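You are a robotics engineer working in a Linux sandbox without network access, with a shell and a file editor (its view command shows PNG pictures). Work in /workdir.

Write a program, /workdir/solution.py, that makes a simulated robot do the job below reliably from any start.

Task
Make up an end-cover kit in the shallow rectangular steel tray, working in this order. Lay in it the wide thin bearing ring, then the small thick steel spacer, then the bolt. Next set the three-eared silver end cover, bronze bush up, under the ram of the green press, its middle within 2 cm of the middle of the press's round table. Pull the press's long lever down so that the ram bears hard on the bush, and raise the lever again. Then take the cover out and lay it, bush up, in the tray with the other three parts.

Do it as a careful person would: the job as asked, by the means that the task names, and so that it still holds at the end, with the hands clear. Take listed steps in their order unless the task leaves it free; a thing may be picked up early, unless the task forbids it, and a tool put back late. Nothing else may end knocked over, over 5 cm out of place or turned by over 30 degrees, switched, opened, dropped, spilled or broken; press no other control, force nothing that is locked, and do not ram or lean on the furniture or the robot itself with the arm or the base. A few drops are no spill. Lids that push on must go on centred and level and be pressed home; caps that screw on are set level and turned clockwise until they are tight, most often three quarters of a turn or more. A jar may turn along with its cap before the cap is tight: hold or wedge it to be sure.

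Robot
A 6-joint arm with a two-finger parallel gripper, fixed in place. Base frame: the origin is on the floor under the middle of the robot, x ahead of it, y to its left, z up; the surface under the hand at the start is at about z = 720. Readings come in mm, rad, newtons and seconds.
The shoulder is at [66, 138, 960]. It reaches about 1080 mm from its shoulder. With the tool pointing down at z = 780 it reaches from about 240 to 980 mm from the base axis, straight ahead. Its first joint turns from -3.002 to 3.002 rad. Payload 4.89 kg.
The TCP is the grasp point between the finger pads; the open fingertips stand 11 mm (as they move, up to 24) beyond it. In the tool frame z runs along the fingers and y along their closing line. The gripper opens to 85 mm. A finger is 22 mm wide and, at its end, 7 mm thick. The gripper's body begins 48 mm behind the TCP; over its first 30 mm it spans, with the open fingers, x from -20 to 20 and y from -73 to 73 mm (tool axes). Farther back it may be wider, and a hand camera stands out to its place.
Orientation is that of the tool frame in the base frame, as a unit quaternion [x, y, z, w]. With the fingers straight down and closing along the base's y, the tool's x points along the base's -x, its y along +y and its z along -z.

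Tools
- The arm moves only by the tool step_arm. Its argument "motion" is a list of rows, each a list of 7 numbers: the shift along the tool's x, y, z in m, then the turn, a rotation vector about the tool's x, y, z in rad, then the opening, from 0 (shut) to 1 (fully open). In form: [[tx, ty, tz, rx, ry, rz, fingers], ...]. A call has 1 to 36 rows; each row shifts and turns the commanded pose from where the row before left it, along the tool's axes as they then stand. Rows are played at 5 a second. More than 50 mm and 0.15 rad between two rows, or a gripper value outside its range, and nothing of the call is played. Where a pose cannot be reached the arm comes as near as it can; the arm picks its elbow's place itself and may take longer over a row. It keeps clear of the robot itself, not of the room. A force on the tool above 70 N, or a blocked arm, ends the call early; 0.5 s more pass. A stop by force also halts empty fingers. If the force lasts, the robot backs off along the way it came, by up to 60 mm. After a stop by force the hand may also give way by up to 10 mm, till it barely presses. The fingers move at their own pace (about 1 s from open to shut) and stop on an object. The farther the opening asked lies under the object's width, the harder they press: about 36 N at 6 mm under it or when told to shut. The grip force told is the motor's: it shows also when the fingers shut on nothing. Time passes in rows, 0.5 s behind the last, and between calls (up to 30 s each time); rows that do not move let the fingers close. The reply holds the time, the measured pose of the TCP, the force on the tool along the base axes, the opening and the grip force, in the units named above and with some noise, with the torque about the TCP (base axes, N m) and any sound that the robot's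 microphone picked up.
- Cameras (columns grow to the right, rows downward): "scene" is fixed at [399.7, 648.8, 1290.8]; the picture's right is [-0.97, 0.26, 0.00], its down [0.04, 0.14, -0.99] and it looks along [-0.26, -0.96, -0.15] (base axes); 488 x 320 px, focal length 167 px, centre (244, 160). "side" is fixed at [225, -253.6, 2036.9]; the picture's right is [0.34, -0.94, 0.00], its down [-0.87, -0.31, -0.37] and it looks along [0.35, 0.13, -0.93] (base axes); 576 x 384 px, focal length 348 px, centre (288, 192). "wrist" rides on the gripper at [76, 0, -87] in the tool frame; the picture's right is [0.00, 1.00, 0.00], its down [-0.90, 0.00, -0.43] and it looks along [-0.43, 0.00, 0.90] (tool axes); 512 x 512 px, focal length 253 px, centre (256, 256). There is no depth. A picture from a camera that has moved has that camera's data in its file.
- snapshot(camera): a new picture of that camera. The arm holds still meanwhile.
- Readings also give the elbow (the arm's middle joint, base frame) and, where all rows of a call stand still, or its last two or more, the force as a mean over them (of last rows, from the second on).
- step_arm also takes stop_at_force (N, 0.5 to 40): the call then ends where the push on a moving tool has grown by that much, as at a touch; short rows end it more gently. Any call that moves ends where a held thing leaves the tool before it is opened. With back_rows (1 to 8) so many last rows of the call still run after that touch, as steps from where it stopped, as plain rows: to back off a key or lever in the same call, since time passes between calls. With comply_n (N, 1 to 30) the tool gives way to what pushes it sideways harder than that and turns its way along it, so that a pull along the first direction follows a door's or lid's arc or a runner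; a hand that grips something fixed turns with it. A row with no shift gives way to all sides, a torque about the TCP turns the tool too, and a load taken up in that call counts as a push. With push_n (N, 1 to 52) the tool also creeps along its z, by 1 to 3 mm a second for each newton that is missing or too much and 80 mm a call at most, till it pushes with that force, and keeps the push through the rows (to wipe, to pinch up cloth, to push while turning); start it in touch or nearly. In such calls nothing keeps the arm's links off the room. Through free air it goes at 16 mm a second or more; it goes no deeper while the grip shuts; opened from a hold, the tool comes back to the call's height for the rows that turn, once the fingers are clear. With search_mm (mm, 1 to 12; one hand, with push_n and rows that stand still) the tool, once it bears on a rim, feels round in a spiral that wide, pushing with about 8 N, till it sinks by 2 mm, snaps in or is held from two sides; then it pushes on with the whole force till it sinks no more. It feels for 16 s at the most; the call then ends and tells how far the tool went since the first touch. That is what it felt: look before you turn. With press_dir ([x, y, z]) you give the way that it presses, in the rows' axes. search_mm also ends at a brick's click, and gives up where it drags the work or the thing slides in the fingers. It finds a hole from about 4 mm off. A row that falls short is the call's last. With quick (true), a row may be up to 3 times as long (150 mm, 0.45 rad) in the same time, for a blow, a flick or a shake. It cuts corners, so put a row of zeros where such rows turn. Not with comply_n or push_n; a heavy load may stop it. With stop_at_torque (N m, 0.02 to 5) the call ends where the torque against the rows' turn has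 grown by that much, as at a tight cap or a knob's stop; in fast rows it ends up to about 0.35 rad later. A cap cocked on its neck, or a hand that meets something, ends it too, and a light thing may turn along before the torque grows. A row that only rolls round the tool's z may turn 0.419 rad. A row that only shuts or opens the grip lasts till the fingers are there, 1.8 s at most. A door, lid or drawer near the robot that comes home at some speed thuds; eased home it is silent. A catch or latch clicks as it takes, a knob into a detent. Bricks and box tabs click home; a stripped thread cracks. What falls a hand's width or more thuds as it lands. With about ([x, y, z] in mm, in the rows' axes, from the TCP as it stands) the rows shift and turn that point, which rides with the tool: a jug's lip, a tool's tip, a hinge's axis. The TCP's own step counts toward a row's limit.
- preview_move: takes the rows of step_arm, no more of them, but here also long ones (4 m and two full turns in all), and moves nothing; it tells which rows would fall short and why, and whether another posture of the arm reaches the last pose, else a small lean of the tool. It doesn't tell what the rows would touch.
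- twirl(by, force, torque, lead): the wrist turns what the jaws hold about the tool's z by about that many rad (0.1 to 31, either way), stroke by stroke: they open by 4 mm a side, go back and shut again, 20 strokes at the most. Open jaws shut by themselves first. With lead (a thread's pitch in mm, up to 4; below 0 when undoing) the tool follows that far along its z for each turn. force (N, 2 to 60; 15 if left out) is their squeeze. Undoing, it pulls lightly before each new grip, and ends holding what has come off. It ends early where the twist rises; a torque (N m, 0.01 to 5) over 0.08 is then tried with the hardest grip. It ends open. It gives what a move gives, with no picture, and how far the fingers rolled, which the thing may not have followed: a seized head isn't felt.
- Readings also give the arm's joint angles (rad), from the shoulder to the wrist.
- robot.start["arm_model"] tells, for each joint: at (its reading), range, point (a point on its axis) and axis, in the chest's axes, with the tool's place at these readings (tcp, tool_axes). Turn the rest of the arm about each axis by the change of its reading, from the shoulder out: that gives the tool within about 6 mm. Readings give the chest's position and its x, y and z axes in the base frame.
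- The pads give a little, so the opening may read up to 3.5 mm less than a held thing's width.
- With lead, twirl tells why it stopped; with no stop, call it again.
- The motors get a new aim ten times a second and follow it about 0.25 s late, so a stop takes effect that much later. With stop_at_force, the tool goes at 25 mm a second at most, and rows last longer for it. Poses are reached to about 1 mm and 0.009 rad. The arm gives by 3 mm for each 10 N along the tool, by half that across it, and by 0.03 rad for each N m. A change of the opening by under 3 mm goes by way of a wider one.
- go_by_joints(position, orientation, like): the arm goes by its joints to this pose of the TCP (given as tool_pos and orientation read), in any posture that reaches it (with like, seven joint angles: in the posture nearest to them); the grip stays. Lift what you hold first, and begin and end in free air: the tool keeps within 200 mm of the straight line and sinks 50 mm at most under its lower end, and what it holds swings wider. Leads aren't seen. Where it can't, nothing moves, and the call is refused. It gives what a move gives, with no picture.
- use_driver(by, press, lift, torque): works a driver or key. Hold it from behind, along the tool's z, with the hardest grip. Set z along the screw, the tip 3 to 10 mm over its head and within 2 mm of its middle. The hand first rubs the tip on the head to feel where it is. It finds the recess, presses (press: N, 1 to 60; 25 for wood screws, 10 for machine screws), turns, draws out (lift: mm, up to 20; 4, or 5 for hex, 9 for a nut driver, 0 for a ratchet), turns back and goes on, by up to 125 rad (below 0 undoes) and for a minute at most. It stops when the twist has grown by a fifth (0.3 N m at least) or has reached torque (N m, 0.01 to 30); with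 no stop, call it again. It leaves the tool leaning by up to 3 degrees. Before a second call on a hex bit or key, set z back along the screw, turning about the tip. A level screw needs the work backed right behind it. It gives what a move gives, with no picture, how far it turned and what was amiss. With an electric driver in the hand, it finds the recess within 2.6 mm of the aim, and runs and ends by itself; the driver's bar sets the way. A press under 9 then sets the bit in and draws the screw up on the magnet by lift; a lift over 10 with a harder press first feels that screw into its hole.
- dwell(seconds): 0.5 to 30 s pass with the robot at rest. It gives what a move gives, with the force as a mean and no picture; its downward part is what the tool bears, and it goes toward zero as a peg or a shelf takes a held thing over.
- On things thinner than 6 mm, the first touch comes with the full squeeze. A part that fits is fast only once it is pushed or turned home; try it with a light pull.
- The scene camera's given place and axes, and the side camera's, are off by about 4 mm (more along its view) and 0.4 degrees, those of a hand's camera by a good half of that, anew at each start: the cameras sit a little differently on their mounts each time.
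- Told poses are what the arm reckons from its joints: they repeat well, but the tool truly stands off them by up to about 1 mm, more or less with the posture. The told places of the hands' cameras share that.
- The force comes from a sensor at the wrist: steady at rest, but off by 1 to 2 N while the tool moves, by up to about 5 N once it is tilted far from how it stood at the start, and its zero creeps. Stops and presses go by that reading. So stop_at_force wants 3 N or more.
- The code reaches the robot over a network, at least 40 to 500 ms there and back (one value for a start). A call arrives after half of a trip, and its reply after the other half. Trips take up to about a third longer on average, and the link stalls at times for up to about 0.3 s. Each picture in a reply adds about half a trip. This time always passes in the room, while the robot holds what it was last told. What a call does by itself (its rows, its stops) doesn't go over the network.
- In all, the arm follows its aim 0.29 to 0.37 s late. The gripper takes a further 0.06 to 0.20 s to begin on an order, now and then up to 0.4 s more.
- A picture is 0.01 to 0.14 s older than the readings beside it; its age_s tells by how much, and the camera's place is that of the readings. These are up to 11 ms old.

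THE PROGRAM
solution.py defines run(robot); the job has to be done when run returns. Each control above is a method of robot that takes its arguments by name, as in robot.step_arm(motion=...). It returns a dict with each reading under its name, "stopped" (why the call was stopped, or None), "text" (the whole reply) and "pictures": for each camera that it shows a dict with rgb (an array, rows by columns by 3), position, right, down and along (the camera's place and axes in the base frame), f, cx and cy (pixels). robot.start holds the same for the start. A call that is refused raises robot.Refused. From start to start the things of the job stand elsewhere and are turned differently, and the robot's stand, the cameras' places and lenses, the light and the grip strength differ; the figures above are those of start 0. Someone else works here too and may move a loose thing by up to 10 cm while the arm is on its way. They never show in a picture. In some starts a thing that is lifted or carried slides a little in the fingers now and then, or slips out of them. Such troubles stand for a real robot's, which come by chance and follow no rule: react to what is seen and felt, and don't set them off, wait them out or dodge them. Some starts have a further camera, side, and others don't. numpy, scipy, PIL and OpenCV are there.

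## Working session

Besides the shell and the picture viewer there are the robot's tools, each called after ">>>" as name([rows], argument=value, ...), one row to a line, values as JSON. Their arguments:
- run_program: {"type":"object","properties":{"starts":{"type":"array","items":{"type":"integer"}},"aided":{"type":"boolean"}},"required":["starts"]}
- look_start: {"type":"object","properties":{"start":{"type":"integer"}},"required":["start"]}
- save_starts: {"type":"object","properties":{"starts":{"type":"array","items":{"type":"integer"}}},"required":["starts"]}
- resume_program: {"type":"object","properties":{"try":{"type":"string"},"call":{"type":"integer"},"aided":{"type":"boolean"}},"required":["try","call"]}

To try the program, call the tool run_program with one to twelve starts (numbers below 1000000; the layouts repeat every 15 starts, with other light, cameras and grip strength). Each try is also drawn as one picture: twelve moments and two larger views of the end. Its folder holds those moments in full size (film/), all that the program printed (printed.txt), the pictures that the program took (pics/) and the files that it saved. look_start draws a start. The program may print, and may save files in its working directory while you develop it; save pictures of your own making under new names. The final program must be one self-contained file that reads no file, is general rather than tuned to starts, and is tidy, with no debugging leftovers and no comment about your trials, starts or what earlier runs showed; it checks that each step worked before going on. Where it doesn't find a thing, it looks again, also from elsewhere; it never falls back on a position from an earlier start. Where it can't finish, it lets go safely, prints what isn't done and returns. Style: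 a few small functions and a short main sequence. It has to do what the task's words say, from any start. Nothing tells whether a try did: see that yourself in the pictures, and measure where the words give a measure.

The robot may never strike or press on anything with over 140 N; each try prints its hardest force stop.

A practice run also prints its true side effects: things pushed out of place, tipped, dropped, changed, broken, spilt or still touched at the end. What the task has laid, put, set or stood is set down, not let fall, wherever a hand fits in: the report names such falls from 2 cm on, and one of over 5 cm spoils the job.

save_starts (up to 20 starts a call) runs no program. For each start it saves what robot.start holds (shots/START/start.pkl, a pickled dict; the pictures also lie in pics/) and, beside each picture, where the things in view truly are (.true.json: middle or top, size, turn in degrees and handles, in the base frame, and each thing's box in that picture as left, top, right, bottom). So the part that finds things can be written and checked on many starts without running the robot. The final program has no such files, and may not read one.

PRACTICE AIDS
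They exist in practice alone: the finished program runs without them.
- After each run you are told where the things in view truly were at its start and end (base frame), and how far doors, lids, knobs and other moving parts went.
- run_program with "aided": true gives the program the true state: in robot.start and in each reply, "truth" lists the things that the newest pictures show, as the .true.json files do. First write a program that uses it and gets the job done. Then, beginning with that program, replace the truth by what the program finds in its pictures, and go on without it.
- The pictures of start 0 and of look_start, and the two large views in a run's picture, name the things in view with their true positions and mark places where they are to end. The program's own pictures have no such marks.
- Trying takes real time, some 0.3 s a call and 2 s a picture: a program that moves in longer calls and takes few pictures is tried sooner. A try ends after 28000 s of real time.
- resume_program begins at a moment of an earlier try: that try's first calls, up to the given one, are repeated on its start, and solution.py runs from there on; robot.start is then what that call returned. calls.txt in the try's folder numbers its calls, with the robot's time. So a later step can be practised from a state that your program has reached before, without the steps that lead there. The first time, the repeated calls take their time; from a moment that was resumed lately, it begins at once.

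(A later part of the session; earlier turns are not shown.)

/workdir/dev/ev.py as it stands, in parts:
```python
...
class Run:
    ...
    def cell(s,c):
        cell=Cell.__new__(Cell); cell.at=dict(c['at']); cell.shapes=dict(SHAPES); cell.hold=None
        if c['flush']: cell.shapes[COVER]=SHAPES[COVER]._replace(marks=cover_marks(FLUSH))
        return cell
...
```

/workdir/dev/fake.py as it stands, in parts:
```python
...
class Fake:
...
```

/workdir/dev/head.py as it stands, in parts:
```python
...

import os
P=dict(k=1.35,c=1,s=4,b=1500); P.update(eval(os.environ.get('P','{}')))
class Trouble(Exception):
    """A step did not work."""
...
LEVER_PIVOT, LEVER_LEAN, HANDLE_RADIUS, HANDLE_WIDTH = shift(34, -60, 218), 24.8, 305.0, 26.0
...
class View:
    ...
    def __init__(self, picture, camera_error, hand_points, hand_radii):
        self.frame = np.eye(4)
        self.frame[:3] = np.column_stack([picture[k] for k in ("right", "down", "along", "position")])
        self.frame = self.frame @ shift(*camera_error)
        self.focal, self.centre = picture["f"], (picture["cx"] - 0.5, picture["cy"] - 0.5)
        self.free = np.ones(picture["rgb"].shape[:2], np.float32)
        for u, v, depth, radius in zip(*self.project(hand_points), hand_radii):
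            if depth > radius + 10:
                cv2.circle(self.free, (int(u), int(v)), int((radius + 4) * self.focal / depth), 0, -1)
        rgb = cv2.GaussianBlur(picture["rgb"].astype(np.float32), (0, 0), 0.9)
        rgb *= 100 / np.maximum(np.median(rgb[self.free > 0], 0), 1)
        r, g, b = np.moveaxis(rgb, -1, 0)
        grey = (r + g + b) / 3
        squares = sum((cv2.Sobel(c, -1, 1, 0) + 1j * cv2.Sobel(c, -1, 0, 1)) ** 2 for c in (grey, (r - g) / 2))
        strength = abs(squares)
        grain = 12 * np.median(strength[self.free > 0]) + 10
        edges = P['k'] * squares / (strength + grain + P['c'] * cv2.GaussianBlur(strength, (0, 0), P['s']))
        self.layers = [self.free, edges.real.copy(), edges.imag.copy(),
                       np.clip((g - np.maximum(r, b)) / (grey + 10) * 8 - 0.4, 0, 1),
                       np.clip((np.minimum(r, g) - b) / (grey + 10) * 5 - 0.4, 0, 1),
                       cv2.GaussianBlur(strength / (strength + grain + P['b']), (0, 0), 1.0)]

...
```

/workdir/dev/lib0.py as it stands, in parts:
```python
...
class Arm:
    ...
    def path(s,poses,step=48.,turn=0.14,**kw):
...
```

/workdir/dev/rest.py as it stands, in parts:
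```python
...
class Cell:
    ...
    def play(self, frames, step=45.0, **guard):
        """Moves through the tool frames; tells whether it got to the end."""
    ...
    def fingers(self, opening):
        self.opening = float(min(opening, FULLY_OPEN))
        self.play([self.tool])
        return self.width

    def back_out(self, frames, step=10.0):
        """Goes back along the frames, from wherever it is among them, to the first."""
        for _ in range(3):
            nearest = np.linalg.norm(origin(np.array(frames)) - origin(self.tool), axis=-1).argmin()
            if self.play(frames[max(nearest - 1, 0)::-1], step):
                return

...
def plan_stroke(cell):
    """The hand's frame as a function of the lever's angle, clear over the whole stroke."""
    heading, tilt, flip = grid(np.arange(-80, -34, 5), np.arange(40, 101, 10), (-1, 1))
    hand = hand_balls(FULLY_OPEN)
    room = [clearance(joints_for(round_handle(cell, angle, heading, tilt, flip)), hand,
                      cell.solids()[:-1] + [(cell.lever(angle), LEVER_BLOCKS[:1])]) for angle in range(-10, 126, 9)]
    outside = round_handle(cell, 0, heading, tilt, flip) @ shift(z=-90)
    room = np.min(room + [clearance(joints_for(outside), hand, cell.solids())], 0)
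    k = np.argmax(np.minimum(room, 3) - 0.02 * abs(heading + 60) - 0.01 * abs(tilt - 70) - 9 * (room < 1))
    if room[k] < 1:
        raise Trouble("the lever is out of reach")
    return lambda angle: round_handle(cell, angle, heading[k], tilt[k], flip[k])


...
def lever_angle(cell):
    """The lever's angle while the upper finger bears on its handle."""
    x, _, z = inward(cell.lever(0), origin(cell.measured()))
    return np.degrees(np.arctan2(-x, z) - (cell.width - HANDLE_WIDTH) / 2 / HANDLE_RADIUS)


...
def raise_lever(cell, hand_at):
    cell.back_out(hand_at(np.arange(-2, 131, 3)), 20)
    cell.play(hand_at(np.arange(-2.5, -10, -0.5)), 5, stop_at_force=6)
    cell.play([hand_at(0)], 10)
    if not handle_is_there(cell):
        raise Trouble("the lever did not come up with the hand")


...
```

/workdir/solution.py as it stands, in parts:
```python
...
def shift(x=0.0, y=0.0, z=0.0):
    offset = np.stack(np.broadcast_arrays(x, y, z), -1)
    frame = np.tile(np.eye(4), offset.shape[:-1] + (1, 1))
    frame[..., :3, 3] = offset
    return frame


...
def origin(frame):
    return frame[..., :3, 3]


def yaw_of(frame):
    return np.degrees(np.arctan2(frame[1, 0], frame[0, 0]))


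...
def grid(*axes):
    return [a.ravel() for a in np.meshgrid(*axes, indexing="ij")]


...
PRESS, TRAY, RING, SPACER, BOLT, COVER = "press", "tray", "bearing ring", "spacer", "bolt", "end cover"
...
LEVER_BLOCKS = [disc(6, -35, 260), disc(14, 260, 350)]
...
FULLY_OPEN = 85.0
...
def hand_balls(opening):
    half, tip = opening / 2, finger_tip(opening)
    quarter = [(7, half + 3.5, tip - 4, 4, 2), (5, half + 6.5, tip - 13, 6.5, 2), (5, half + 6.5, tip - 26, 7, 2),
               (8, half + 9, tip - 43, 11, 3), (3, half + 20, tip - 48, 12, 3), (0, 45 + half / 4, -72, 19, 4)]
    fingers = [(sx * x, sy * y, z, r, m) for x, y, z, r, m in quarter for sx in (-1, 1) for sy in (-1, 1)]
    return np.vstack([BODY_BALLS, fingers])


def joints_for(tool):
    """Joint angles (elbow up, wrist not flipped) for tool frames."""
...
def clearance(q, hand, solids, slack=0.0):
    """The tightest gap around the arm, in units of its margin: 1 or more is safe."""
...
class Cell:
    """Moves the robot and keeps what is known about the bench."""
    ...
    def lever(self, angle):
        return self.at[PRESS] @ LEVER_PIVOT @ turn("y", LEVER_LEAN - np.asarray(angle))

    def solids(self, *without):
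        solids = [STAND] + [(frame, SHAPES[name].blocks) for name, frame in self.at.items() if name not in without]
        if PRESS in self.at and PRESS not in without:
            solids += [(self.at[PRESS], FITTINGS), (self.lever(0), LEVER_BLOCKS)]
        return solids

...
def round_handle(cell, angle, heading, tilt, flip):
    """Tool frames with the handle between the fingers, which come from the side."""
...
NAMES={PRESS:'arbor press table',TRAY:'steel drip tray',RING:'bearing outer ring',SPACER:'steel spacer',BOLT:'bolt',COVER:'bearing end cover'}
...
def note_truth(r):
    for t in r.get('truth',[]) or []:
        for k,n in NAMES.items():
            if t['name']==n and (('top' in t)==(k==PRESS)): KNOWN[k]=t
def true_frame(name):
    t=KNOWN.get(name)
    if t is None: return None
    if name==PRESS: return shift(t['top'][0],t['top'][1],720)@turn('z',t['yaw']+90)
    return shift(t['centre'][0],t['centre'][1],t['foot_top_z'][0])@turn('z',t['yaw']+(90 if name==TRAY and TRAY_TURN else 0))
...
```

```bash
cd /workdir; cat dev/build.sh dev/wrap.py dev/t2.py dev/fake.py; ls; ls dev
```

```text
#!/bin/bash
cd /workdir
cat dev/head.py dev/rest.py > dev/main.py
if [ "$1" = final ]; then cp dev/main.py solution.py; exit; fi
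{ cat dev/main.py; echo "MODE='$1'"; echo "TRACE='plan_transfer pick_up set_down free_hand locate survey calibrate work_lever pull_down'.split()"; cat dev/wrap.py; } > solution.py


# ---- development wrapper
import pickle, time
np.set_printoptions(suppress=True, precision=1, linewidth=200)
NAMES={PRESS:'arbor press table',TRAY:'steel drip tray',RING:'bearing outer ring',SPACER:'steel spacer',BOLT:'bolt',COVER:'bearing end cover'}
LOG=[]; CALLS=[]; KNOWN={}; PICS=[]
def say(*a): LOG.append(' '.join(str(x) for x in a))
def note_truth(r):
    for t in r.get('truth',[]) or []:
        for k,n in NAMES.items():
            if t['name']==n and (('top' in t)==(k==PRESS)): KNOWN[k]=t
def true_frame(name):
    t=KNOWN.get(name)
    if t is None: return None
    if name==PRESS: return shift(t['top'][0],t['top'][1],720)@turn('z',t['yaw']+90)
    return shift(t['centre'][0],t['centre'][1],t['foot_top_z'][0])@turn('z',t['yaw']+(90 if name==TRAY and TRAY_TURN else 0))
TRAY_TURN=False
_view_of=Cell.view_of
def view_of(self,reply):
    note_truth(reply); v=_view_of(self,reply); v.index=len(PICS)
    p=reply['pictures']['wrist']
    PICS.append(dict(pic={k:(np.asarray(x) if not np.isscalar(x) else x) for k,x in p.items() if k!='rgb'},tool=self.measured(),width=self.width,hand=self.hand(),err=self.camera_error.copy(),truth=dict(KNOWN),t=self.reading['t']))
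    return v
Cell.view_of=view_of
_spot=spot
def spot(cell,name,views,near,radius,shun=()):
    T=true_frame(name); t0=time.time()
    if MODE=='truth':
        if T is None: frame,fit=shift(*near),0
        else: frame,fit=T,float(np.abs(origin(T)-near)[:2].max()<radius and not shun)
        if T is not None and name in PARTS and origin(frame)[2]<730: frame=frame.copy(); frame[2,3]=720+3*in_tray(cell,frame)
        if name==TRAY and name in cell.at and frame[:2,0]@cell.at[name][:2,0]<0: frame=frame@turn('z',180)
    else:
        frame,fit=_spot(cell,name,views,near,radius,shun)
    CALLS.append(dict(name=name,views=[v.index for v in views],near=np.array(near),radius=radius,truth=T,frame=frame,fit=fit,at={k:v.copy() for k,v in cell.at.items()},flush=cell.shapes[COVER] is not SHAPES[COVER],shun=list(shun),held=cell.hold and cell.hold.name))
    e='' if T is None else f"err {origin(frame)-origin(T)} {(yaw_of(frame)-yaw_of(T)+90)%180-90 if SHAPES[name].period else 0:.1f} tilt {KNOWN[name].get('tilt')}"
    say(f"SPOT {name} v={[v.index for v in views]} r={radius} fit={fit:.2f} at {origin(frame)} {yaw_of(frame):.0f} {e} ({time.time()-t0:.1f}s)")
    return frame,fit
_play=Cell.play
def play(self,frames,step=45.0,**guard):
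    ok=_play(self,frames,step,**guard); r=self.reading; note_truth(r)
    extra=[l for l in r['text'].split('\n') if l.split(':')[0] not in('','t','tool_pos','orientation','force','torque','gripper_width','grasp_force','joint angles','elbow','chest position','chest axes',"joints allow a turn about the tool's z of",'mean force','hardest press of base, trunk or arm so far','stops so far')]
    say(f"  t={r['t']} p={r['tool_pos']} e={r['tool_pos']-origin(frames[-1])} F={r['force']} w={r['gripper_width']} g={r['grasp_force']}",*extra)
    return ok
Cell.play=play
def traced(f):
    def g(cell,*a,**k):
        say('>',f.__name__,*[x for x in a if isinstance(x,(str,int,float,np.integer))])
        try: out=f(cell,*a,**k)
        except Trouble as e: say('! ',f.__name__,e); raise
        if f.__name__=='plan_transfer': say('PLAN',a[0],'w',out[0].width,'tilt',round(np.degrees(np.arccos(-out[0].tool[2,2]))),'from',origin(out[2]),round(yaw_of(out[2])),'to',origin(out[3]),round(yaw_of(out[3])))
        if f.__name__=='calibrate': say('CAL',cell.camera_error)
        return out
    return g
for _n in TRACE: globals()[_n]=traced(globals()[_n])
_run=run
def run(robot):
    try: _run(robot)
    finally:
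        if type(robot).__name__!='Fake':
            open('log.txt','w').write('\n'.join(LOG)); pickle.dump((PICS,CALLS),open('rec.pkl','wb'))
import sys,time; sys.path.insert(0,'dev'); sys.path.insert(0,'.')
import solution as S, fake, numpy as np, io, contextlib
for n in map(int,sys.argv[1:]):
    S.LOG.clear(); S.KNOWN.clear(); S.PICS.clear(); t=time.time(); f=fake.Fake(n); o=io.StringIO()
    with contextlib.redirect_stdout(o): S.run(f)
    print(n,'|'.join(l[5:].split(' from')[0].replace('bearing ','').replace('end ','').replace(' tilt','').replace(' w','') for l in S.LOG if l.startswith('PLAN')),'calls',f.n,'pics',len(S.PICS),'t',round(f.t),round(time.time()-t),'zmax',[round(max(c[3] for c in f.carry if c[0]==k)-720) for k in dict.fromkeys(c[0] for c in f.carry)],' '.join(dict.fromkeys(o.getvalue().split('\n')))[:200])
import pickle, json, numpy as np, glob, copy
from scipy.spatial.transform import Rotation as Rot
W={'bearing outer ring':66,'steel spacer':40,'bolt':8,'bearing end cover':50}
class Fake:
    fake=1
    class Refused(Exception): pass
    def __init__(s,n,things=None):
        s.start=pickle.load(open(f'shots/{n}/start.pkl','rb')); th={}
        for f in glob.glob(f'shots/{n}/pics/*.true.json'):
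            for t in json.load(open(f))['things']: th[t['name']+('T' if 'top' in t else '')]=t
        s.th=things or th; s.p=np.array(s.start['tool_pos']); s.R=Rot.from_quat(s.start['orientation']); s.t=0; s.carry=[]; s.held=None; s.w=85; s.n=0
        s.start['truth']=copy.deepcopy(list(s.th.values()))
    def step_arm(s,motion,**k):
        assert len(motion)<=36; s.n+=1
        for r in motion:
            assert np.linalg.norm(r[:3])<=.05 and np.linalg.norm(r[3:6])<=.15
            s.p=s.p+s.R.apply(r[:3])*1000; s.R=s.R*Rot.from_rotvec(r[3:6]); s.t+=.2
            if s.held: s.carry.append((s.held[0],*s.p))
        w=r[6]*85
        if s.held:
            n,off,yaw0,R0=s.held; t=s.th[n]; c=s.p+s.R.apply(off); h=t['size'][2]
            z=760 if c[2]-h/2>750 else 720
            t['centre']=[c[0],c[1],z+h/2]; t['foot_top_z']=[z,z+h]; t['yaw']=yaw0+(s.R*R0.inv()).as_euler('zyx',degrees=True)[0]
            if w>s.hw: s.held=None
            else: w=s.hw
        else:
            for n in W:
                if w<1 and np.linalg.norm(s.th[n]['centre']-s.p)<36:
                    s.held=(n,s.R.inv().apply(s.th[n]['centre']-s.p),s.th[n]['yaw'],s.R); w=s.hw=(W[n] if abs(s.w-W[n])<27 else 56 if n=='bolt' else 9)
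            if s.p[2]>1150 and w<22: w=22
        s.w=w
        P=s.th['arbor press tableT']; F=[0,0,0]
        if not s.held and w>80:
            a=np.radians(P['yaw']+90); ex=np.array([np.cos(a),np.sin(a),0]); d=s.p-P['top']
            b=np.arctan2(d@ex-34,d[2]+40-218); ang=24.8-np.degrees(b)-5.5
            if s.p[2]>900 and abs(np.hypot(d@ex-34,d[2]-178)-305)<12: F=(ex*np.cos(b)-np.array([0,0,1])*np.sin(b))*(0 if ang<80 else 30+max(0,ang-108)*13)
        s.start['force']=F
        return dict(s.start,tool_pos=s.p.round(1).tolist(),orientation=s.R.as_quat(),gripper_width=w,t=round(s.t,1),text='',truth=copy.deepcopy(list(s.th.values())))
    def snapshot(s,camera):
        M=s.R.as_matrix(); p=dict(s.start['pictures']['wrist'],position=s.p+M@[76,0,-87],right=M@[0,1,0],down=M@[-.9025,0,-.4305],along=M@[-.4305,0,.9025])
        return dict(pictures={'wrist':p},truth=copy.deepcopy(list(s.th.values())))
dev
pics
runs
shots
solution.py
start0
a.png
b.png
build.sh
c_a.png
c_b.png
c_c.png
cam0.npy
ev.py
exp1.py
exp2.py
fake.py
head.py
kin.py
lib0.py
m1.py
m2.py
m3.py
m4.py
main.py
main_v1.py
mont.py
ov.py
pf.py
plan.py
rest.py
s_a.png
s_b.png
s_c.png
show.py
summ.py
t1.py
t2.py
t3.py
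t4.py
train.py
w_a.png
w_b.png
w_c.png
wrap.py
```

```bash
cd /workdir; export OMP_NUM_THREADS=1 OPENBLAS_NUM_THREADS=1; dev/build.sh truth; cat > dev/t5.py <<'E'
import sys,time; sys.path.insert(0,'dev'); sys.path.insert(0,'.')
import solution as S, fake, numpy as np
from solution import *
for n in range(15):
    f=fake.Fake(n); S.KNOWN.clear(); cell=Cell(f); S.note_truth(f.start)
    for k in NAMES: cell.at[k]=true_frame(k)
    cell.at[COVER]=cell.at[PRESS]@shift(z=40)
    for k in (RING,SPACER,BOLT): del cell.at[k]
    heading, tilt, flip = grid(np.arange(-110, -14, 5), np.arange(20, 121, 10), (-1, 1))
    hand = hand_balls(FULLY_OPEN)
    A=list(range(-10,126,9))
    room = [clearance(joints_for(round_handle(cell, angle, heading, tilt, flip)), hand,
                      cell.solids()[:-1] + [(cell.lever(angle), LEVER_BLOCKS[:1])]) for angle in A]
    outside = round_handle(cell, 0, heading, tilt, flip) @ shift(z=-90)
    room = np.array(room + [clearance(joints_for(outside), hand, cell.solids())])
    m=room.min(0); k=m.argmax()
    ok=(heading>=-80)&(heading<=-35)&(tilt>=40)&(tilt<=100); k2=np.where(ok,m,-99).argmax()
    print(n,origin(cell.at[PRESS]),round(yaw_of(cell.at[PRESS])),'best',heading[k],tilt[k],flip[k],round(m[k],2),'n ok',(m>=1).sum(),'| narrow',heading[k2],tilt[k2],flip[k2],room[:,k2])
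E
python3 dev/t5.py
```

```text
0 [ 730. -250.  720.] 0 best -55 50 -1 3.04 n ok 47 | narrow -55 50 -1 [3.1 3.1 3.2 3.2 3.3 3.3 3.2 3.2 3.2 3.1 3.1 3.1 3.1 3.  3.  3.  3.1]
1 [ 730. -400.  720.] 0 best -60 70 -1 2.89 n ok 39 | narrow -60 70 -1 [3.  3.  3.1 3.1 3.2 3.3 3.2 3.2 3.2 3.1 3.1 3.  3.  3.  3.  3.  2.9]
2 [ 780. -350.  720.] 0 best -50 80 -1 2.89 n ok 23 | narrow -50 80 -1 [3.2 3.2 3.3 3.3 3.2 3.2 3.2 3.1 3.1 3.  3.  2.9 2.9 2.9 2.9 2.9 3.1]
3 [ 446. -728.  720.] -45 best -25 80 -1 2.03 n ok 4 | narrow -35 80 -1 [-1.1  3.2  3.2  3.1  3.1  3.1  3.1  3.   3.   2.9  2.9  2.9  2.8  2.8  2.8  2.8  3.2]
4 [ 780. -350.  720.] 0 best -50 80 -1 2.89 n ok 23 | narrow -50 80 -1 [3.2 3.2 3.3 3.3 3.2 3.2 3.2 3.1 3.1 3.  3.  2.9 2.9 2.9 2.9 2.9 3.1]
5 [ 730. -400.  720.] 0 best -60 70 -1 2.89 n ok 39 | narrow -60 70 -1 [3.  3.  3.1 3.1 3.2 3.3 3.2 3.2 3.2 3.1 3.1 3.  3.  3.  3.  3.  2.9]
6 [ 730. -300.  720.] 0 best -60 50 -1 3.0 n ok 47 | narrow -60 50 -1 [3.  3.1 3.1 3.2 3.2 3.3 3.3 3.2 3.2 3.2 3.1 3.1 3.1 3.1 3.1 3.1 3. ]
7 [600. 630. 720.] 90 best -50 70 -1 2.64 n ok 19 | narrow -50 70 -1 [3.1 3.1 3.1 3.  3.  2.9 2.9 2.8 2.8 2.8 2.7 2.7 2.7 2.6 2.6 2.6 3.1]
8 [ 780. -450.  720.] 0 best -110 20 -1 -4.0 n ok 0 | narrow -80 40 -1 [-4.  -4.  -4.  -4.  -4.   3.1  3.1  3.2  3.2  3.3  3.3  3.2  3.2  3.2  3.2  3.2 -4. ]
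9 [ 780. -250.  720.] 0 best -50 60 -1 3.03 n ok 28 | narrow -50 60 -1 [3.1 3.1 3.2 3.2 3.3 3.3 3.2 3.2 3.2 3.1 3.1 3.1 3.1 3.  3.  3.  3. ]
10 [ 730. -400.  720.] 0 best -60 70 -1 2.89 n ok 39 | narrow -60 70 -1 [3.  3.  3.1 3.1 3.2 3.3 3.2 3.2 3.2 3.1 3.1 3.  3.  3.  3.  3.  2.9]
11 [693. 269. 720.] 45 best -60 40 -1 3.05 n ok 63 | narrow -60 40 -1 [3.2 3.2 3.3 3.3 3.3 3.2 3.2 3.2 3.2 3.1 3.1 3.1 3.1 3.1 3.1 3.1 3.2]
12 [ 730. -300.  720.] 0 best -60 50 -1 3.0 n ok 47 | narrow -60 50 -1 [3.  3.1 3.1 3.2 3.2 3.3 3.3 3.2 3.2 3.2 3.1 3.1 3.1 3.1 3.1 3.1 3. ]
13 [ 780. -350.  720.] 0 best -50 80 -1 2.89 n ok 23 | narrow -50 80 -1 [3.2 3.2 3.3 3.3 3.2 3.2 3.2 3.1 3.1 3.  3.  2.9 2.9 2.9 2.9 2.9 3.1]
14 [ 730. -350.  720.] 0 best -55 50 -1 2.94 n ok 50 | narrow -55 50 -1 [3.3 3.3 3.3 3.2 3.2 3.2 3.2 3.1 3.1 3.  3.  3.  3.  2.9 2.9 2.9 3.3]
```

```bash
cd /workdir; export OMP_NUM_THREADS=1 OPENBLAS_NUM_THREADS=1; cat > dev/t5.py <<'E'
import sys,time; sys.path.insert(0,'dev'); sys.path.insert(0,'.')
import solution as S, fake, numpy as np
from solution import *
for n in (3,8):
  for rad in (305,290,280):
    S.HANDLE_RADIUS=rad
    f=fake.Fake(n); S.KNOWN.clear(); cell=Cell(f); S.note_truth(f.start)
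    for k in NAMES: cell.at[k]=true_frame(k)
    cell.at[COVER]=cell.at[PRESS]@shift(z=40)
    for k in (RING,SPACER,BOLT): del cell.at[k]
    H,T=np.arange(-60, -14, 5), np.arange(60, 121, 10)
    heading, tilt, flip = grid(H,T, (-1,))
    hand = hand_balls(FULLY_OPEN)
    A=list(range(-10,126,9))
    room = np.array([clearance(joints_for(round_handle(cell, angle, heading, tilt, flip)), hand,
                      cell.solids()[:-1] + [(cell.lever(angle), LEVER_BLOCKS[:1])]) for angle in A])
    print(n,rad); 
    q3=lambda a:joints_for(round_handle(cell, a, heading, tilt, flip))[:,2].reshape(len(H),len(T))
    np.set_printoptions(precision=2)
    print(np.hstack([H[:,None],q3(-10),q3(0),room[6:].min(0).reshape(len(H),len(T))]))
E
python3 dev/t5.py; grep -n "work_lever" -A45 runs/007_*8*/log.txt | head -70; ls runs
```

```text
3 305
[[-60.     0.     0.     0.     0.     0.     0.     0.     0.     0.     0.     0.     0.     0.     0.     2.89   2.75   2.67   0.4   -3.43  -6.75  -9.49]
 [-55.     0.     0.     0.     0.     0.     0.     0.     0.     0.     0.     0.     0.     0.     0.     3.08   2.97   2.9    0.4   -3.46  -6.82  -9.62]
 [-50.     0.     0.     0.     0.     0.     0.     0.     0.     0.31   0.34   0.2    0.     0.     0.     3.13   3.15   3.14  -0.14  -3.67  -6.87  -9.71]
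 [-45.     0.     0.     0.     0.     0.     0.     0.     0.25   0.44   0.48   0.4    0.11   0.     0.     3.04   3.05   3.05  -0.66  -4.13  -6.96  -9.75]
 [-40.     0.     0.     0.     0.     0.     0.     0.     0.37   0.53   0.57   0.52   0.35   0.     0.     2.95   2.94   2.94  -1.05  -4.51  -7.31  -9.74]
 [-35.     0.     0.     0.15   0.     0.     0.     0.     0.45   0.59   0.63   0.6    0.46   0.     0.     2.86   2.84   2.82  -1.29  -4.8   -7.62  -9.89]
 [-30.     0.     0.22   0.29   0.16   0.     0.     0.     0.5    0.63   0.68   0.65   0.53   0.24   0.     2.77   2.74   2.71  -1.37  -4.99  -7.89 -10.2 ]
 [-25.     0.     0.3    0.36   0.27   0.     0.     0.     0.53   0.66   0.71   0.68   0.57   0.32   0.     2.15   1.82   2.03  -1.28  -5.09  -8.13 -10.52]
 [-20.     0.     0.33   0.39   0.31   0.     0.     0.     0.55   0.68   0.73   0.7    0.59   0.35   0.     1.36   0.95   1.09  -1.04  -5.11  -8.36 -10.86]
 [-15.     0.     0.34   0.4    0.32   0.     0.     0.     0.55   0.68   0.73   0.7    0.59   0.34   0.     0.66   0.18   0.25  -0.65  -5.09  -8.61 -11.26]]
3 290
[[-60.     0.     0.     0.     0.     0.     0.     0.     0.     0.     0.     0.     0.     0.     0.     2.89   2.75   2.66   0.66  -3.16  -6.46  -9.2 ]
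 [-55.     0.     0.     0.     0.     0.     0.     0.     0.     0.3    0.29   0.     0.     0.     0.     3.08   2.96   2.89   0.66  -3.19  -6.55  -9.34]
 [-50.     0.     0.     0.     0.     0.     0.     0.     0.29   0.44   0.46   0.35   0.     0.     0.     3.15   3.17   3.13   0.66  -3.2   -6.6   -9.43]
 [-45.     0.     0.     0.     0.     0.     0.     0.     0.41   0.54   0.56   0.5    0.3    0.     0.     3.06   3.07   3.07   0.17  -3.33  -6.62  -9.48]
 [-40.     0.     0.17   0.22   0.     0.     0.     0.     0.49   0.61   0.64   0.6    0.45   0.     0.     2.97   2.96   2.96  -0.22  -3.7   -6.63  -9.48]
 [-35.     0.     0.32   0.36   0.24   0.     0.     0.     0.55   0.67   0.7    0.66   0.54   0.26   0.     2.88   2.86   2.85  -0.47  -3.99  -6.83  -9.44]
 [-30.     0.17   0.4    0.44   0.35   0.     0.     0.     0.59   0.71   0.75   0.71   0.6    0.36   0.     2.79   2.76   2.74  -0.57  -4.18  -7.09  -9.42]
 [-25.     0.25   0.45   0.49   0.42   0.12   0.     0.     0.62   0.74   0.77   0.74   0.64   0.42   0.     2.7    2.53   2.64  -0.51  -4.29  -7.32  -9.72]
 [-20.     0.29   0.47   0.51   0.44   0.19   0.     0.     0.64   0.75   0.79   0.76   0.65   0.44   0.     2.02   1.64   1.85  -0.3   -4.31  -7.54 -10.04]
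 [-15.     0.3    0.48   0.52   0.45   0.19   0.     0.     0.64   0.75   0.79   0.76   0.65   0.43   0.     1.29   0.84   1.     0.06  -4.29  -7.77 -10.4 ]]
3 280
[[-60.     0.     0.     0.     0.     0.     0.     0.     0.     0.2    0.12   0.     0.     0.     0.     2.88   2.74   2.66   0.84  -2.98  -6.28  -9.  ]
 [-55.     0.     0.     0.     0.     0.     0.     0.     0.24   0.39   0.38   0.2    0.     0.     0.     3.07   2.96   2.88   0.84  -3.01  -6.36  -9.15]
 [-50.     0.     0.     0.     0.     0.     0.     0.     0.39   0.51   0.52   0.42   0.1    0.     0.     3.16   3.18   3.13   0.84  -3.02  -6.42  -9.25]
 [-45.     0.     0.14   0.14   0.     0.     0.     0.     0.49   0.6    0.62   0.55   0.38   0.     0.     3.07   3.08   3.09   0.71  -3.03  -6.45  -9.3 ]
 [-40.     0.     0.32   0.34   0.19   0.     0.     0.     0.56   0.66   0.69   0.64   0.51   0.15   0.     2.98   2.98   2.97   0.32  -3.17  -6.45  -9.31]
 [-35.     0.24   0.42   0.45   0.35   0.     0.     0.     0.61   0.72   0.75   0.71   0.59   0.34   0.     2.89   2.87   2.86   0.06  -3.46  -6.43  -9.27]
 [-30.     0.33   0.48   0.51   0.44   0.17   0.     0.     0.65   0.75   0.79   0.75   0.65   0.43   0.     2.8    2.77   2.75  -0.04  -3.65  -6.57  -9.2 ]
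 [-25.     0.38   0.52   0.55   0.49   0.28   0.     0.     0.67   0.78   0.81   0.78   0.68   0.47   0.     2.72   2.68   2.65  -0.    -3.76  -6.79  -9.19]
 [-20.     0.4    0.54   0.58   0.51   0.32   0.     0.     0.69   0.79   0.83   0.8    0.69   0.49   0.     2.47   2.13   2.4    0.19  -3.79  -7.    -9.5 ]
 [-15.     0.41   0.55   0.58   0.52   0.31   0.     0.     0.69   0.8    0.83   0.79   0.69   0.48   0.     1.73   1.32   1.55   0.53  -3.77  -7.22  -9.85]]
8 305
[[-60.     0.     0.     0.     0.     0.     0.     0.     0.     0.     0.     0.     0.     0.     0.     3.01   3.01   3.01   0.4   -3.48  -6.89  -9.75]
 [-55.     0.     0.     0.     0.     0.     0.     0.     0.     0.15   0.24   0.     0.     0.     0.     2.92   2.91   2.9    0.4   -3.47  -6.89  -9.73]
 [-50.     0.     0.     0.     0.     0.     0.     0.     0.     0.32   0.38   0.31   0.     0.     0.     2.84   2.81   2.8    0.4   -3.47  -6.85  -9.68]
 [-45.     0.     0.     0.     0.     0.     0.     0.     0.12   0.4    0.46   0.41   0.17   0.     0.     2.75   2.72   2.7    0.4   -3.45  -6.8   -9.58]
 [-40.     0.     0.     0.     0.     0.     0.     0.     0.24   0.46   0.52   0.47   0.3    0.     0.     2.68   2.63   2.61   0.4   -3.42  -6.71  -9.43]
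 [-35.     0.     0.     0.     0.     0.     0.     0.     0.29   0.49   0.55   0.51   0.35   0.     0.     2.6    2.55   2.52   0.4   -3.39  -6.59  -9.22]
 [-30.     0.     0.     0.     0.     0.     0.     0.     0.31   0.5    0.56   0.52   0.36   0.     0.     2.54   2.48   2.45   0.4   -3.33  -6.4   -8.93]
 [-25.     0.     0.     0.     0.     0.     0.     0.     0.3    0.5    0.55   0.51   0.34   0.     0.     2.48   2.42   2.38   0.4   -3.24  -6.14  -8.54]
 [-20.     0.     0.     0.     0.     0.     0.     0.     0.27   0.48   0.53   0.47   0.27   0.     0.     2.43   2.37   2.33   0.4   -3.11  -5.77  -8.02]
 [-15.     0.     0.     0.     0.     0.     0.     0.     0.21   0.44   0.48   0.41   0.09   0.     0.     2.39   2.32   2.28   0.4   -2.88  -5.48  -8.48]]
8 290
[[-60.     0.     0.     0.     0.     0.     0.     0.     0.     0.17   0.21   0.     0.     0.     0.     3.03   3.03   3.03   0.66  -3.21  -6.63  -9.48]
 [-55.     0.     0.     0.     0.     0.     0.     0.     0.     0.34   0.38   0.28   0.     0.     0.     2.94   2.93   2.93   0.66  -3.21  -6.62  -9.48]
 [-50.     0.     0.     0.     0.     0.     0.     0.     0.24   0.44   0.48   0.42   0.16   0.     0.     2.86   2.84   2.82   0.66  -3.2   -6.6   -9.43]
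 [-45.     0.     0.     0.     0.     0.     0.     0.     0.34   0.51   0.55   0.5    0.32   0.     0.     2.77   2.74   2.72   0.66  -3.19  -6.55  -9.34]
 [-40.     0.     0.     0.16   0.     0.     0.     0.     0.39   0.55   0.6    0.55   0.4    0.     0.     2.69   2.66   2.63   0.66  -3.17  -6.47  -9.2 ]
 [-35.     0.     0.16   0.25   0.     0.     0.     0.     0.42   0.58   0.62   0.58   0.44   0.     0.     2.62   2.57   2.54   0.66  -3.13  -6.36  -9.01]
 [-30.     0.     0.21   0.28   0.11   0.     0.     0.     0.44   0.59   0.63   0.59   0.45   0.     0.     2.55   2.5    2.47   0.66  -3.08  -6.19  -8.74]
 [-25.     0.     0.2    0.27   0.07   0.     0.     0.     0.43   0.58   0.63   0.58   0.43   0.     0.     2.49   2.44   2.4    0.66  -3.    -5.96  -8.38]
 [-20.     0.     0.16   0.23   0.     0.     0.     0.     0.41   0.57   0.6    0.55   0.38   0.     0.     2.44   2.38   2.34   0.66  -2.88  -5.62  -7.91]
 [-15.     0.     0.     0.1    0.     0.     0.     0.     0.37   0.53   0.56   0.5    0.28   0.     0.     2.4    2.33   2.29   0.66  -2.69  -5.13  -7.69]]
8 280
[[-60.     0.     0.     0.     0.     0.     0.     0.     0.     0.3    0.32   0.14   0.     0.     0.     3.04   3.05   3.05   0.84  -3.03  -6.45  -9.3 ]
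 [-55.     0.     0.     0.     0.     0.     0.     0.     0.24   0.42   0.45   0.36   0.     0.     0.     2.96   2.95   2.94   0.84  -3.03  -6.45  -9.3 ]
 [-50.     0.     0.     0.     0.     0.     0.     0.     0.35   0.51   0.54   0.48   0.27   0.     0.     2.87   2.85   2.84   0.84  -3.03  -6.43  -9.26]
 [-45.     0.     0.11   0.19   0.     0.     0.     0.     0.42   0.56   0.6    0.55   0.39   0.     0.     2.79   2.76   2.74   0.84  -3.01  -6.38  -9.18]
 [-40.     0.     0.25   0.3    0.14   0.     0.     0.     0.47   0.6    0.64   0.6    0.46   0.     0.     2.71   2.67   2.64   0.84  -2.99  -6.31  -9.05]
 [-35.     0.     0.31   0.35   0.24   0.     0.     0.     0.5    0.63   0.67   0.63   0.49   0.06   0.     2.63   2.59   2.56   0.84  -2.96  -6.2   -8.87]
 [-30.     0.     0.33   0.38   0.27   0.     0.     0.     0.51   0.64   0.68   0.63   0.5    0.09   0.     2.56   2.51   2.48   0.84  -2.91  -6.04  -8.61]
 [-25.     0.     0.33   0.37   0.25   0.     0.     0.     0.5    0.63   0.67   0.62   0.48   0.     0.     2.5    2.45   2.41   0.84  -2.84  -5.82  -8.27]
 [-20.     0.     0.3    0.34   0.19   0.     0.     0.     0.49   0.62   0.65   0.59   0.43   0.     0.     2.45   2.39   2.35   0.84  -2.73  -5.51  -7.82]
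 [-15.     0.     0.24   0.27   0.     0.     0.     0.     0.45   0.59   0.61   0.54   0.35   0.     0.     2.41   2.34   2.3    0.84  -2.56  -5.05  -7.22]]
175:> work_lever
176-  t=283.4 p=[633.7, -396.3, 993.4] e=[ 0.  -0.2 -0.1] F=[1.9, -2.0, 0.0] w=70.6 g=0.0
177-  t=287.2 p=[891.4, -448.6, 1228.3] e=[ 0.1  1.  -0.5] F=[4.9, -4.8, 1.1] w=70.6 g=0.0
178-  t=291.3 p=[941.9, -509.5, 1214.6] e=[-0.   0.5 -0.3] F=[5.1, -4.4, 1.6] w=70.6 g=0.0
179-  t=293.2 p=[941.1, -510.5, 1214.5] e=[-0.8 -0.5 -0.4] F=[2.4, -6.3, 2.8] w=27.3 g=30.4
180-  t=295.1 p=[942.2, -509.5, 1214.5] e=[ 0.3  0.5 -0.4] F=[5.5, -5.1, 1.7] w=33.9 g=0.1
181-> pull_down
182-  t=300.8 p=[597.7, -508.6, 1153.8] e=[0.1 1.4 0.9] F=[7.1, -2.7, 4.0] w=34.7 g=1.6
183-  t=302.4 p=[586.6, -509.1, 1141.8] e=[-0.   0.9  0.5] F=[6.4, -3.4, 4.7] w=34.3 g=2.0
184-  t=304.1 p=[576.3, -509.4, 1129.5] e=[-0.   0.6  0.4] F=[7.5, -2.5, 3.8] w=34.3 g=2.1
185-  t=305.7 p=[566.6, -509.9, 1116.0] e=[-0.   0.1 -0.4] F=[6.7, -3.2, 3.8] w=34.3 g=1.1
186-  t=308.1 p=[563.7, -510.1, 1110.9] e=[ 6.1 -0.1  7.7] F=[26.5, -8.6, 24.9] w=38.2 g=12.1
187-  t=309.3 p=[560.3, -509.4, 1104.9] e=[6.7 0.6 8.2] F=[27.8, -7.8, 23.9] w=38.6 g=12.8
188-  t=310.6 p=[555.9, -509.4, 1098.7] e=[6.3 0.6 8.7] F=[26.1, -5.3, 24.5] w=38.6 g=13.9
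189-  t=311.8 p=[552.0, -508.7, 1091.7] e=[6.4 1.3 8.8] F=[26.3, -5.0, 24.8] w=38.6 g=13.5
190-  t=313.1 p=[547.8, -508.3, 1084.8] e=[5.9 1.7 9. ] F=[24.9, -2.3, 26.5] w=39.4 g=14.5
191-  t=314.4 p=[544.3, -507.9, 1077.9] e=[5.8 2.1 9.1] F=[25.6, -2.7, 26.0] w=39.4 g=13.9
192-  t=315.6 p=[540.9, -507.4, 1071.0] e=[5.8 2.6 9.5] F=[25.6, 0.7, 26.0] w=39.4 g=14.8
193-  t=316.9 p=[537.6, -507.0, 1063.9] e=[5.7 3.  9.9] F=[24.3, 0.9, 28.0] w=39.4 g=14.7
194-  t=318.1 p=[534.5, -506.7, 1056.9] e=[ 5.4  3.3 10.1] F=[22.8, 0.3, 28.2] w=39.4 g=15.4
195-  t=319.4 p=[531.6, -506.1, 1050.1] e=[ 5.3  3.9 10.8] F=[23.6, 2.9, 28.4] w=39.8 g=16.2
196-  t=320.6 p=[528.8, -505.6, 1042.5] e=[ 5.   4.4 10.7] F=[22.2, 4.1, 28.9] w=39.8 g=15.4
197-  t=321.9 p=[526.0, -505.4, 1034.7] e=[ 4.6  4.6 10.6] F=[21.6, 6.4, 29.1] w=39.8 g=15.3
198-  t=323.2 p=[523.6, -504.6, 1027.1] e=[ 4.4  5.4 10.9] F=[20.7, 7.3, 29.9] w=39.8 g=15.5
199-  t=324.4 p=[521.2, -504.5, 1019.3] e=[ 4.   5.5 10.9] F=[20.3, 7.1, 29.6] w=39.8 g=15.7
200-  t=325.7 p=[519.0, -504.2, 1012.0] e=[ 3.6  5.8 11.8] F=[18.8, 8.5, 30.7] w=39.8 g=15.8
201-  t=326.9 p=[516.7, -504.6, 1004.0] e=[ 2.9  5.4 11.9] F=[16.3, 7.8, 31.1] w=39.8 g=16.6
202-  t=328.2 p=[515.1, -504.5, 995.7] e=[ 2.6  5.5 11.9] F=[16.4, 7.0, 31.3] w=39.8 g=15.9
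203-  t=329.4 p=[513.5, -505.0, 987.5] e=[ 2.2  5.  12. ] F=[13.9, 7.0, 32.6] w=39.8 g=15.7
204-  t=330.7 p=[511.7, -506.9, 978.8] e=[ 1.3  3.1 11.5] F=[12.1, 2.6, 32.1] w=39.8 g=15.7
205-  t=332.0 p=[510.3, -507.2, 970.3] e=[ 0.6  2.8 11.5] F=[11.3, 1.5, 31.7] w=39.8 g=15.3
206-  t=333.2 p=[510.0, -507.0, 962.7] e=[ 0.8  3.  12.7] F=[12.9, 1.6, 34.8] w=39.8 g=16.0
207-  t=335.1 p=[510.0, -506.7, 960.5] e=[ 1.   3.3 18.2] F=[14.5, 0.7, 48.1] w=41.7 g=23.3
208-  t=344.4 p=[928.3, -508.5, 1219.2] e=[ 1.   1.5 -2. ] F=[7.3, -3.2, 0.5] w=34.3 g=1.4
209-  t=347.2 p=[945.4, -510.7, 1212.8] e=[-17.9  -0.7   8.8] F=[4.2, -6.0, 1.9] w=34.3 g=1.6 stopped in row 11: the force on the tool changed by as much as was asked; the commanded pose now lies on the row's line, as far along as the tool got
210-  t=348.3 p=[942.4, -507.8, 1214.1] e=[ 0.5  2.2 -0.8] F=[5.2, -4.2, 1.4] w=33.9 g=0.0
211-  t=349.8 p=[940.5, -509.7, 1214.9] e=[-1.4  0.3  0. ] F=[0.8, -7.6, 1.9] w=27.7 g=31.0
212-  t=351.4 p=[940.5, -509.7, 1214.9] e=[-1.4  0.3  0. ] F=[5.0, -4.5, 1.2] w=33.9 g=0.0
213-  t=353.1 p=[940.5, -509.7, 1214.9] e=[-1.4  0.3  0. ] F=[5.5, -4.8, 0.9] w=69.8 g=0.1
214-  t=354.9 p=[891.9, -448.2, 1228.3] e=[ 0.6  1.4 -0.5] F=[5.4, -5.4, 1.4] w=69.8 g=0.0
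215-> locate tray
216-  t=361.2 p=[923.9, -201.2, 996.1] e=[-1.1  0.3 -2.2] F=[1.5, -1.0, 0.7] w=69.8 g=0.1
217-SPOT tray v=[40] r=120 fit=1.00 at [ 962. -246.  720.] 48 err [0. 0. 0.] 0.0 tilt 0 (0.0s)
218-> locate end cover
219-  t=364.0 p=[804.6, -314.5, 913.4] e=[-0.4 -0.4  1.5] F=[1.6, -0.2, 2.0] w=69.8 g=0.0
220-SPOT end cover v=[41] r=120 fit=1.00 at [ 781. -450.  760.] 46 err [0. 0. 0.] 0.0 tilt 0 (0.0s)
002_start0
003_start0
004_start0
005_start1
005_start2
005_start3
006_start1
007_start1
007_start3
007_start4
007_start5
007_start6
007_start7
007_start8
007_start9
```

```bash
cd /workdir; export OMP_NUM_THREADS=1 OPENBLAS_NUM_THREADS=1; python3 - <<'E'
s=open('dev/rest.py').read()
s=s.replace("grid(np.arange(-80, -34, 5), np.arange(40, 101, 10), (-1, 1))","grid(np.arange(-80, -24, 5), np.arange(40, 101, 10), (-1, 1))")
s=s.replace("for angle in range(-10, 126, 9)]","for angle in range(-3, 126, 8)]")
s=s.replace('''    cell.back_out(hand_at(np.arange(-2, 131, 3)), 20)
    cell.play(hand_at(np.arange(-2.5, -10, -0.5)), 5, stop_at_force=6)
''','''    cell.play([hand_at(lever_angle(cell))], 10)
    cell.fingers(HANDLE_WIDTH + 8)
    cell.back_out(hand_at(np.arange(2, 131, 3)), 20)
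    cell.play(hand_at(np.arange(1.5, -3.5, -0.5)), 5, stop_at_force=6)
''')
open('dev/rest.py','w').write(s)
s=open('dev/head.py').read()
s=s.replace('''import os
P=dict(k=1.35,c=1,s=4,b=1500); P.update(eval(os.environ.get('P','{}')))
''','')
s=s.replace("edges = P['k'] * squares / (strength + grain + P['c'] * cv2.GaussianBlur(strength, (0, 0), P['s']))","edges = 1.35 * squares / (strength + grain + cv2.GaussianBlur(strength, (0, 0), 4))")
s=s.replace("P['b']","1500")
open('dev/head.py','w').write(s)
E
grep -n "P\[" dev/head.py; dev/build.sh truth; (python3 dev/t2.py 0 1 2 3 4 5 6 7 > /tmp/a.txt 2>&1 &  python3 dev/t2.py 8 9 10 11 12 13 14 > /tmp/b.txt 2>&1; wait); cat /tmp/a.txt /tmp/b.txt
```

```text
0 ring 68 0|spacer 42 20|bolt 10 10|cover 53 50|cover 53 50|cover 53 20 calls 150 pics 49 t 293 14 zmax [108, 85, 86, 91] The kit is made up. 
1 ring 68 0|spacer 42 20|bolt 10 0|cover 53 50|cover 53 50|cover 53 20 calls 151 pics 49 t 279 13 zmax [80, 85, 113, 91] The kit is made up. 
2 ring 68 0|spacer 42 10|bolt 10 0|cover 53 50|cover 53 50|cover 53 10 calls 151 pics 49 t 268 13 zmax [77, 85, 112, 93] The kit is made up. 
3 ring 68 30|spacer 42 10|bolt 10 0|cover 53 50|cover 53 50 calls 137 pics 46 t 253 11 zmax [81, 97, 85, 102] The kit is made up. 
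4 ring 68 0|spacer 42 10|bolt 10 0|cover 53 50|cover 53 50|cover 53 20 calls 151 pics 49 t 275 14 zmax [77, 85, 85, 91] The kit is made up. 
5 ring 68 0|spacer 42 0|bolt 10 0|cover 53 50|cover 53 50|cover 53 20 calls 151 pics 49 t 281 16 zmax [77, 83, 85, 91] The kit is made up. 
6 ring 68 0|spacer 42 10|bolt 10 0|cover 53 50|cover 53 50|cover 53 20 calls 150 pics 49 t 273 17 zmax [80, 85, 91, 91] The kit is made up. 
7 ring 68 0|spacer 42 10|bolt 10 10|cover 53 50|cover 53 50|cover 53 10 calls 150 pics 49 t 275 15 zmax [90, 110, 108, 101] The kit is made up. 
8 ring 68 0|spacer 42 0|bolt 10 10|cover 53 50|cover 53 50 calls 137 pics 46 t 261 8 zmax [77, 83, 86, 90] The kit is made up. 
9 ring 68 30|spacer 42 20|bolt 10 20|cover 53 50|cover 53 50 calls 138 pics 46 t 265 13 zmax [81, 85, 87, 90] The kit is made up. 
10 ring 68 10|spacer 42 0|bolt 10 20|cover 53 50|cover 53 50 calls 137 pics 46 t 245 17 zmax [110, 83, 87, 90] The kit is made up. 
11 ring 68 0|spacer 42 0|bolt 10 0|cover 53 50|cover 53 50 calls 137 pics 46 t 242 18 zmax [86, 85, 85, 128] The kit is made up. 
12 ring 68 0|spacer 42 20|bolt 10 0|cover 53 50|cover 53 50|cover 53 20 calls 150 pics 49 t 282 14 zmax [77, 85, 85, 91] The kit is made up. 
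13 ring 68 0|spacer 42 10|bolt 10 20|cover 53 50|cover 53 50|cover 53 10 calls 151 pics 49 t 282 14 zmax [77, 85, 87, 90] The kit is made up. 
14 ring 68 0|spacer 42 0|bolt 10 0|cover 53 50|cover 53 50|cover 53 10 calls 153 pics 49 t 275 16 zmax [77, 83, 85, 90] The kit is made up. 
```

```bash
cd /workdir; dev/build.sh vision; cat dev/summ.py
```

```text
import pickle, json, glob
for s in range(20):
    d=pickle.load(open(f'shots/{s}/start.pkl','rb'))
    print('==',s,d['tool_pos'],d['orientation'],d['joint angles'],d['chest position'],list(d['pictures']),[ (p['rgb'].shape[:2],p['f']) for p in d['pictures'].values()])
    seen={}
    for f in sorted(glob.glob(f'shots/{s}/pics/*.true.json')):
        for t in json.load(open(f))['things']:
            k=t['name']+('T' if 'top' in t else '')
            seen.setdefault(k,(t,[]))[1].append(f.split('_')[-1][:2])
    for k,(t,c) in sorted(seen.items()):
        print('   ',k,{a:b for a,b in t.items() if a not in('name','box','moves','tilt')},c)
```

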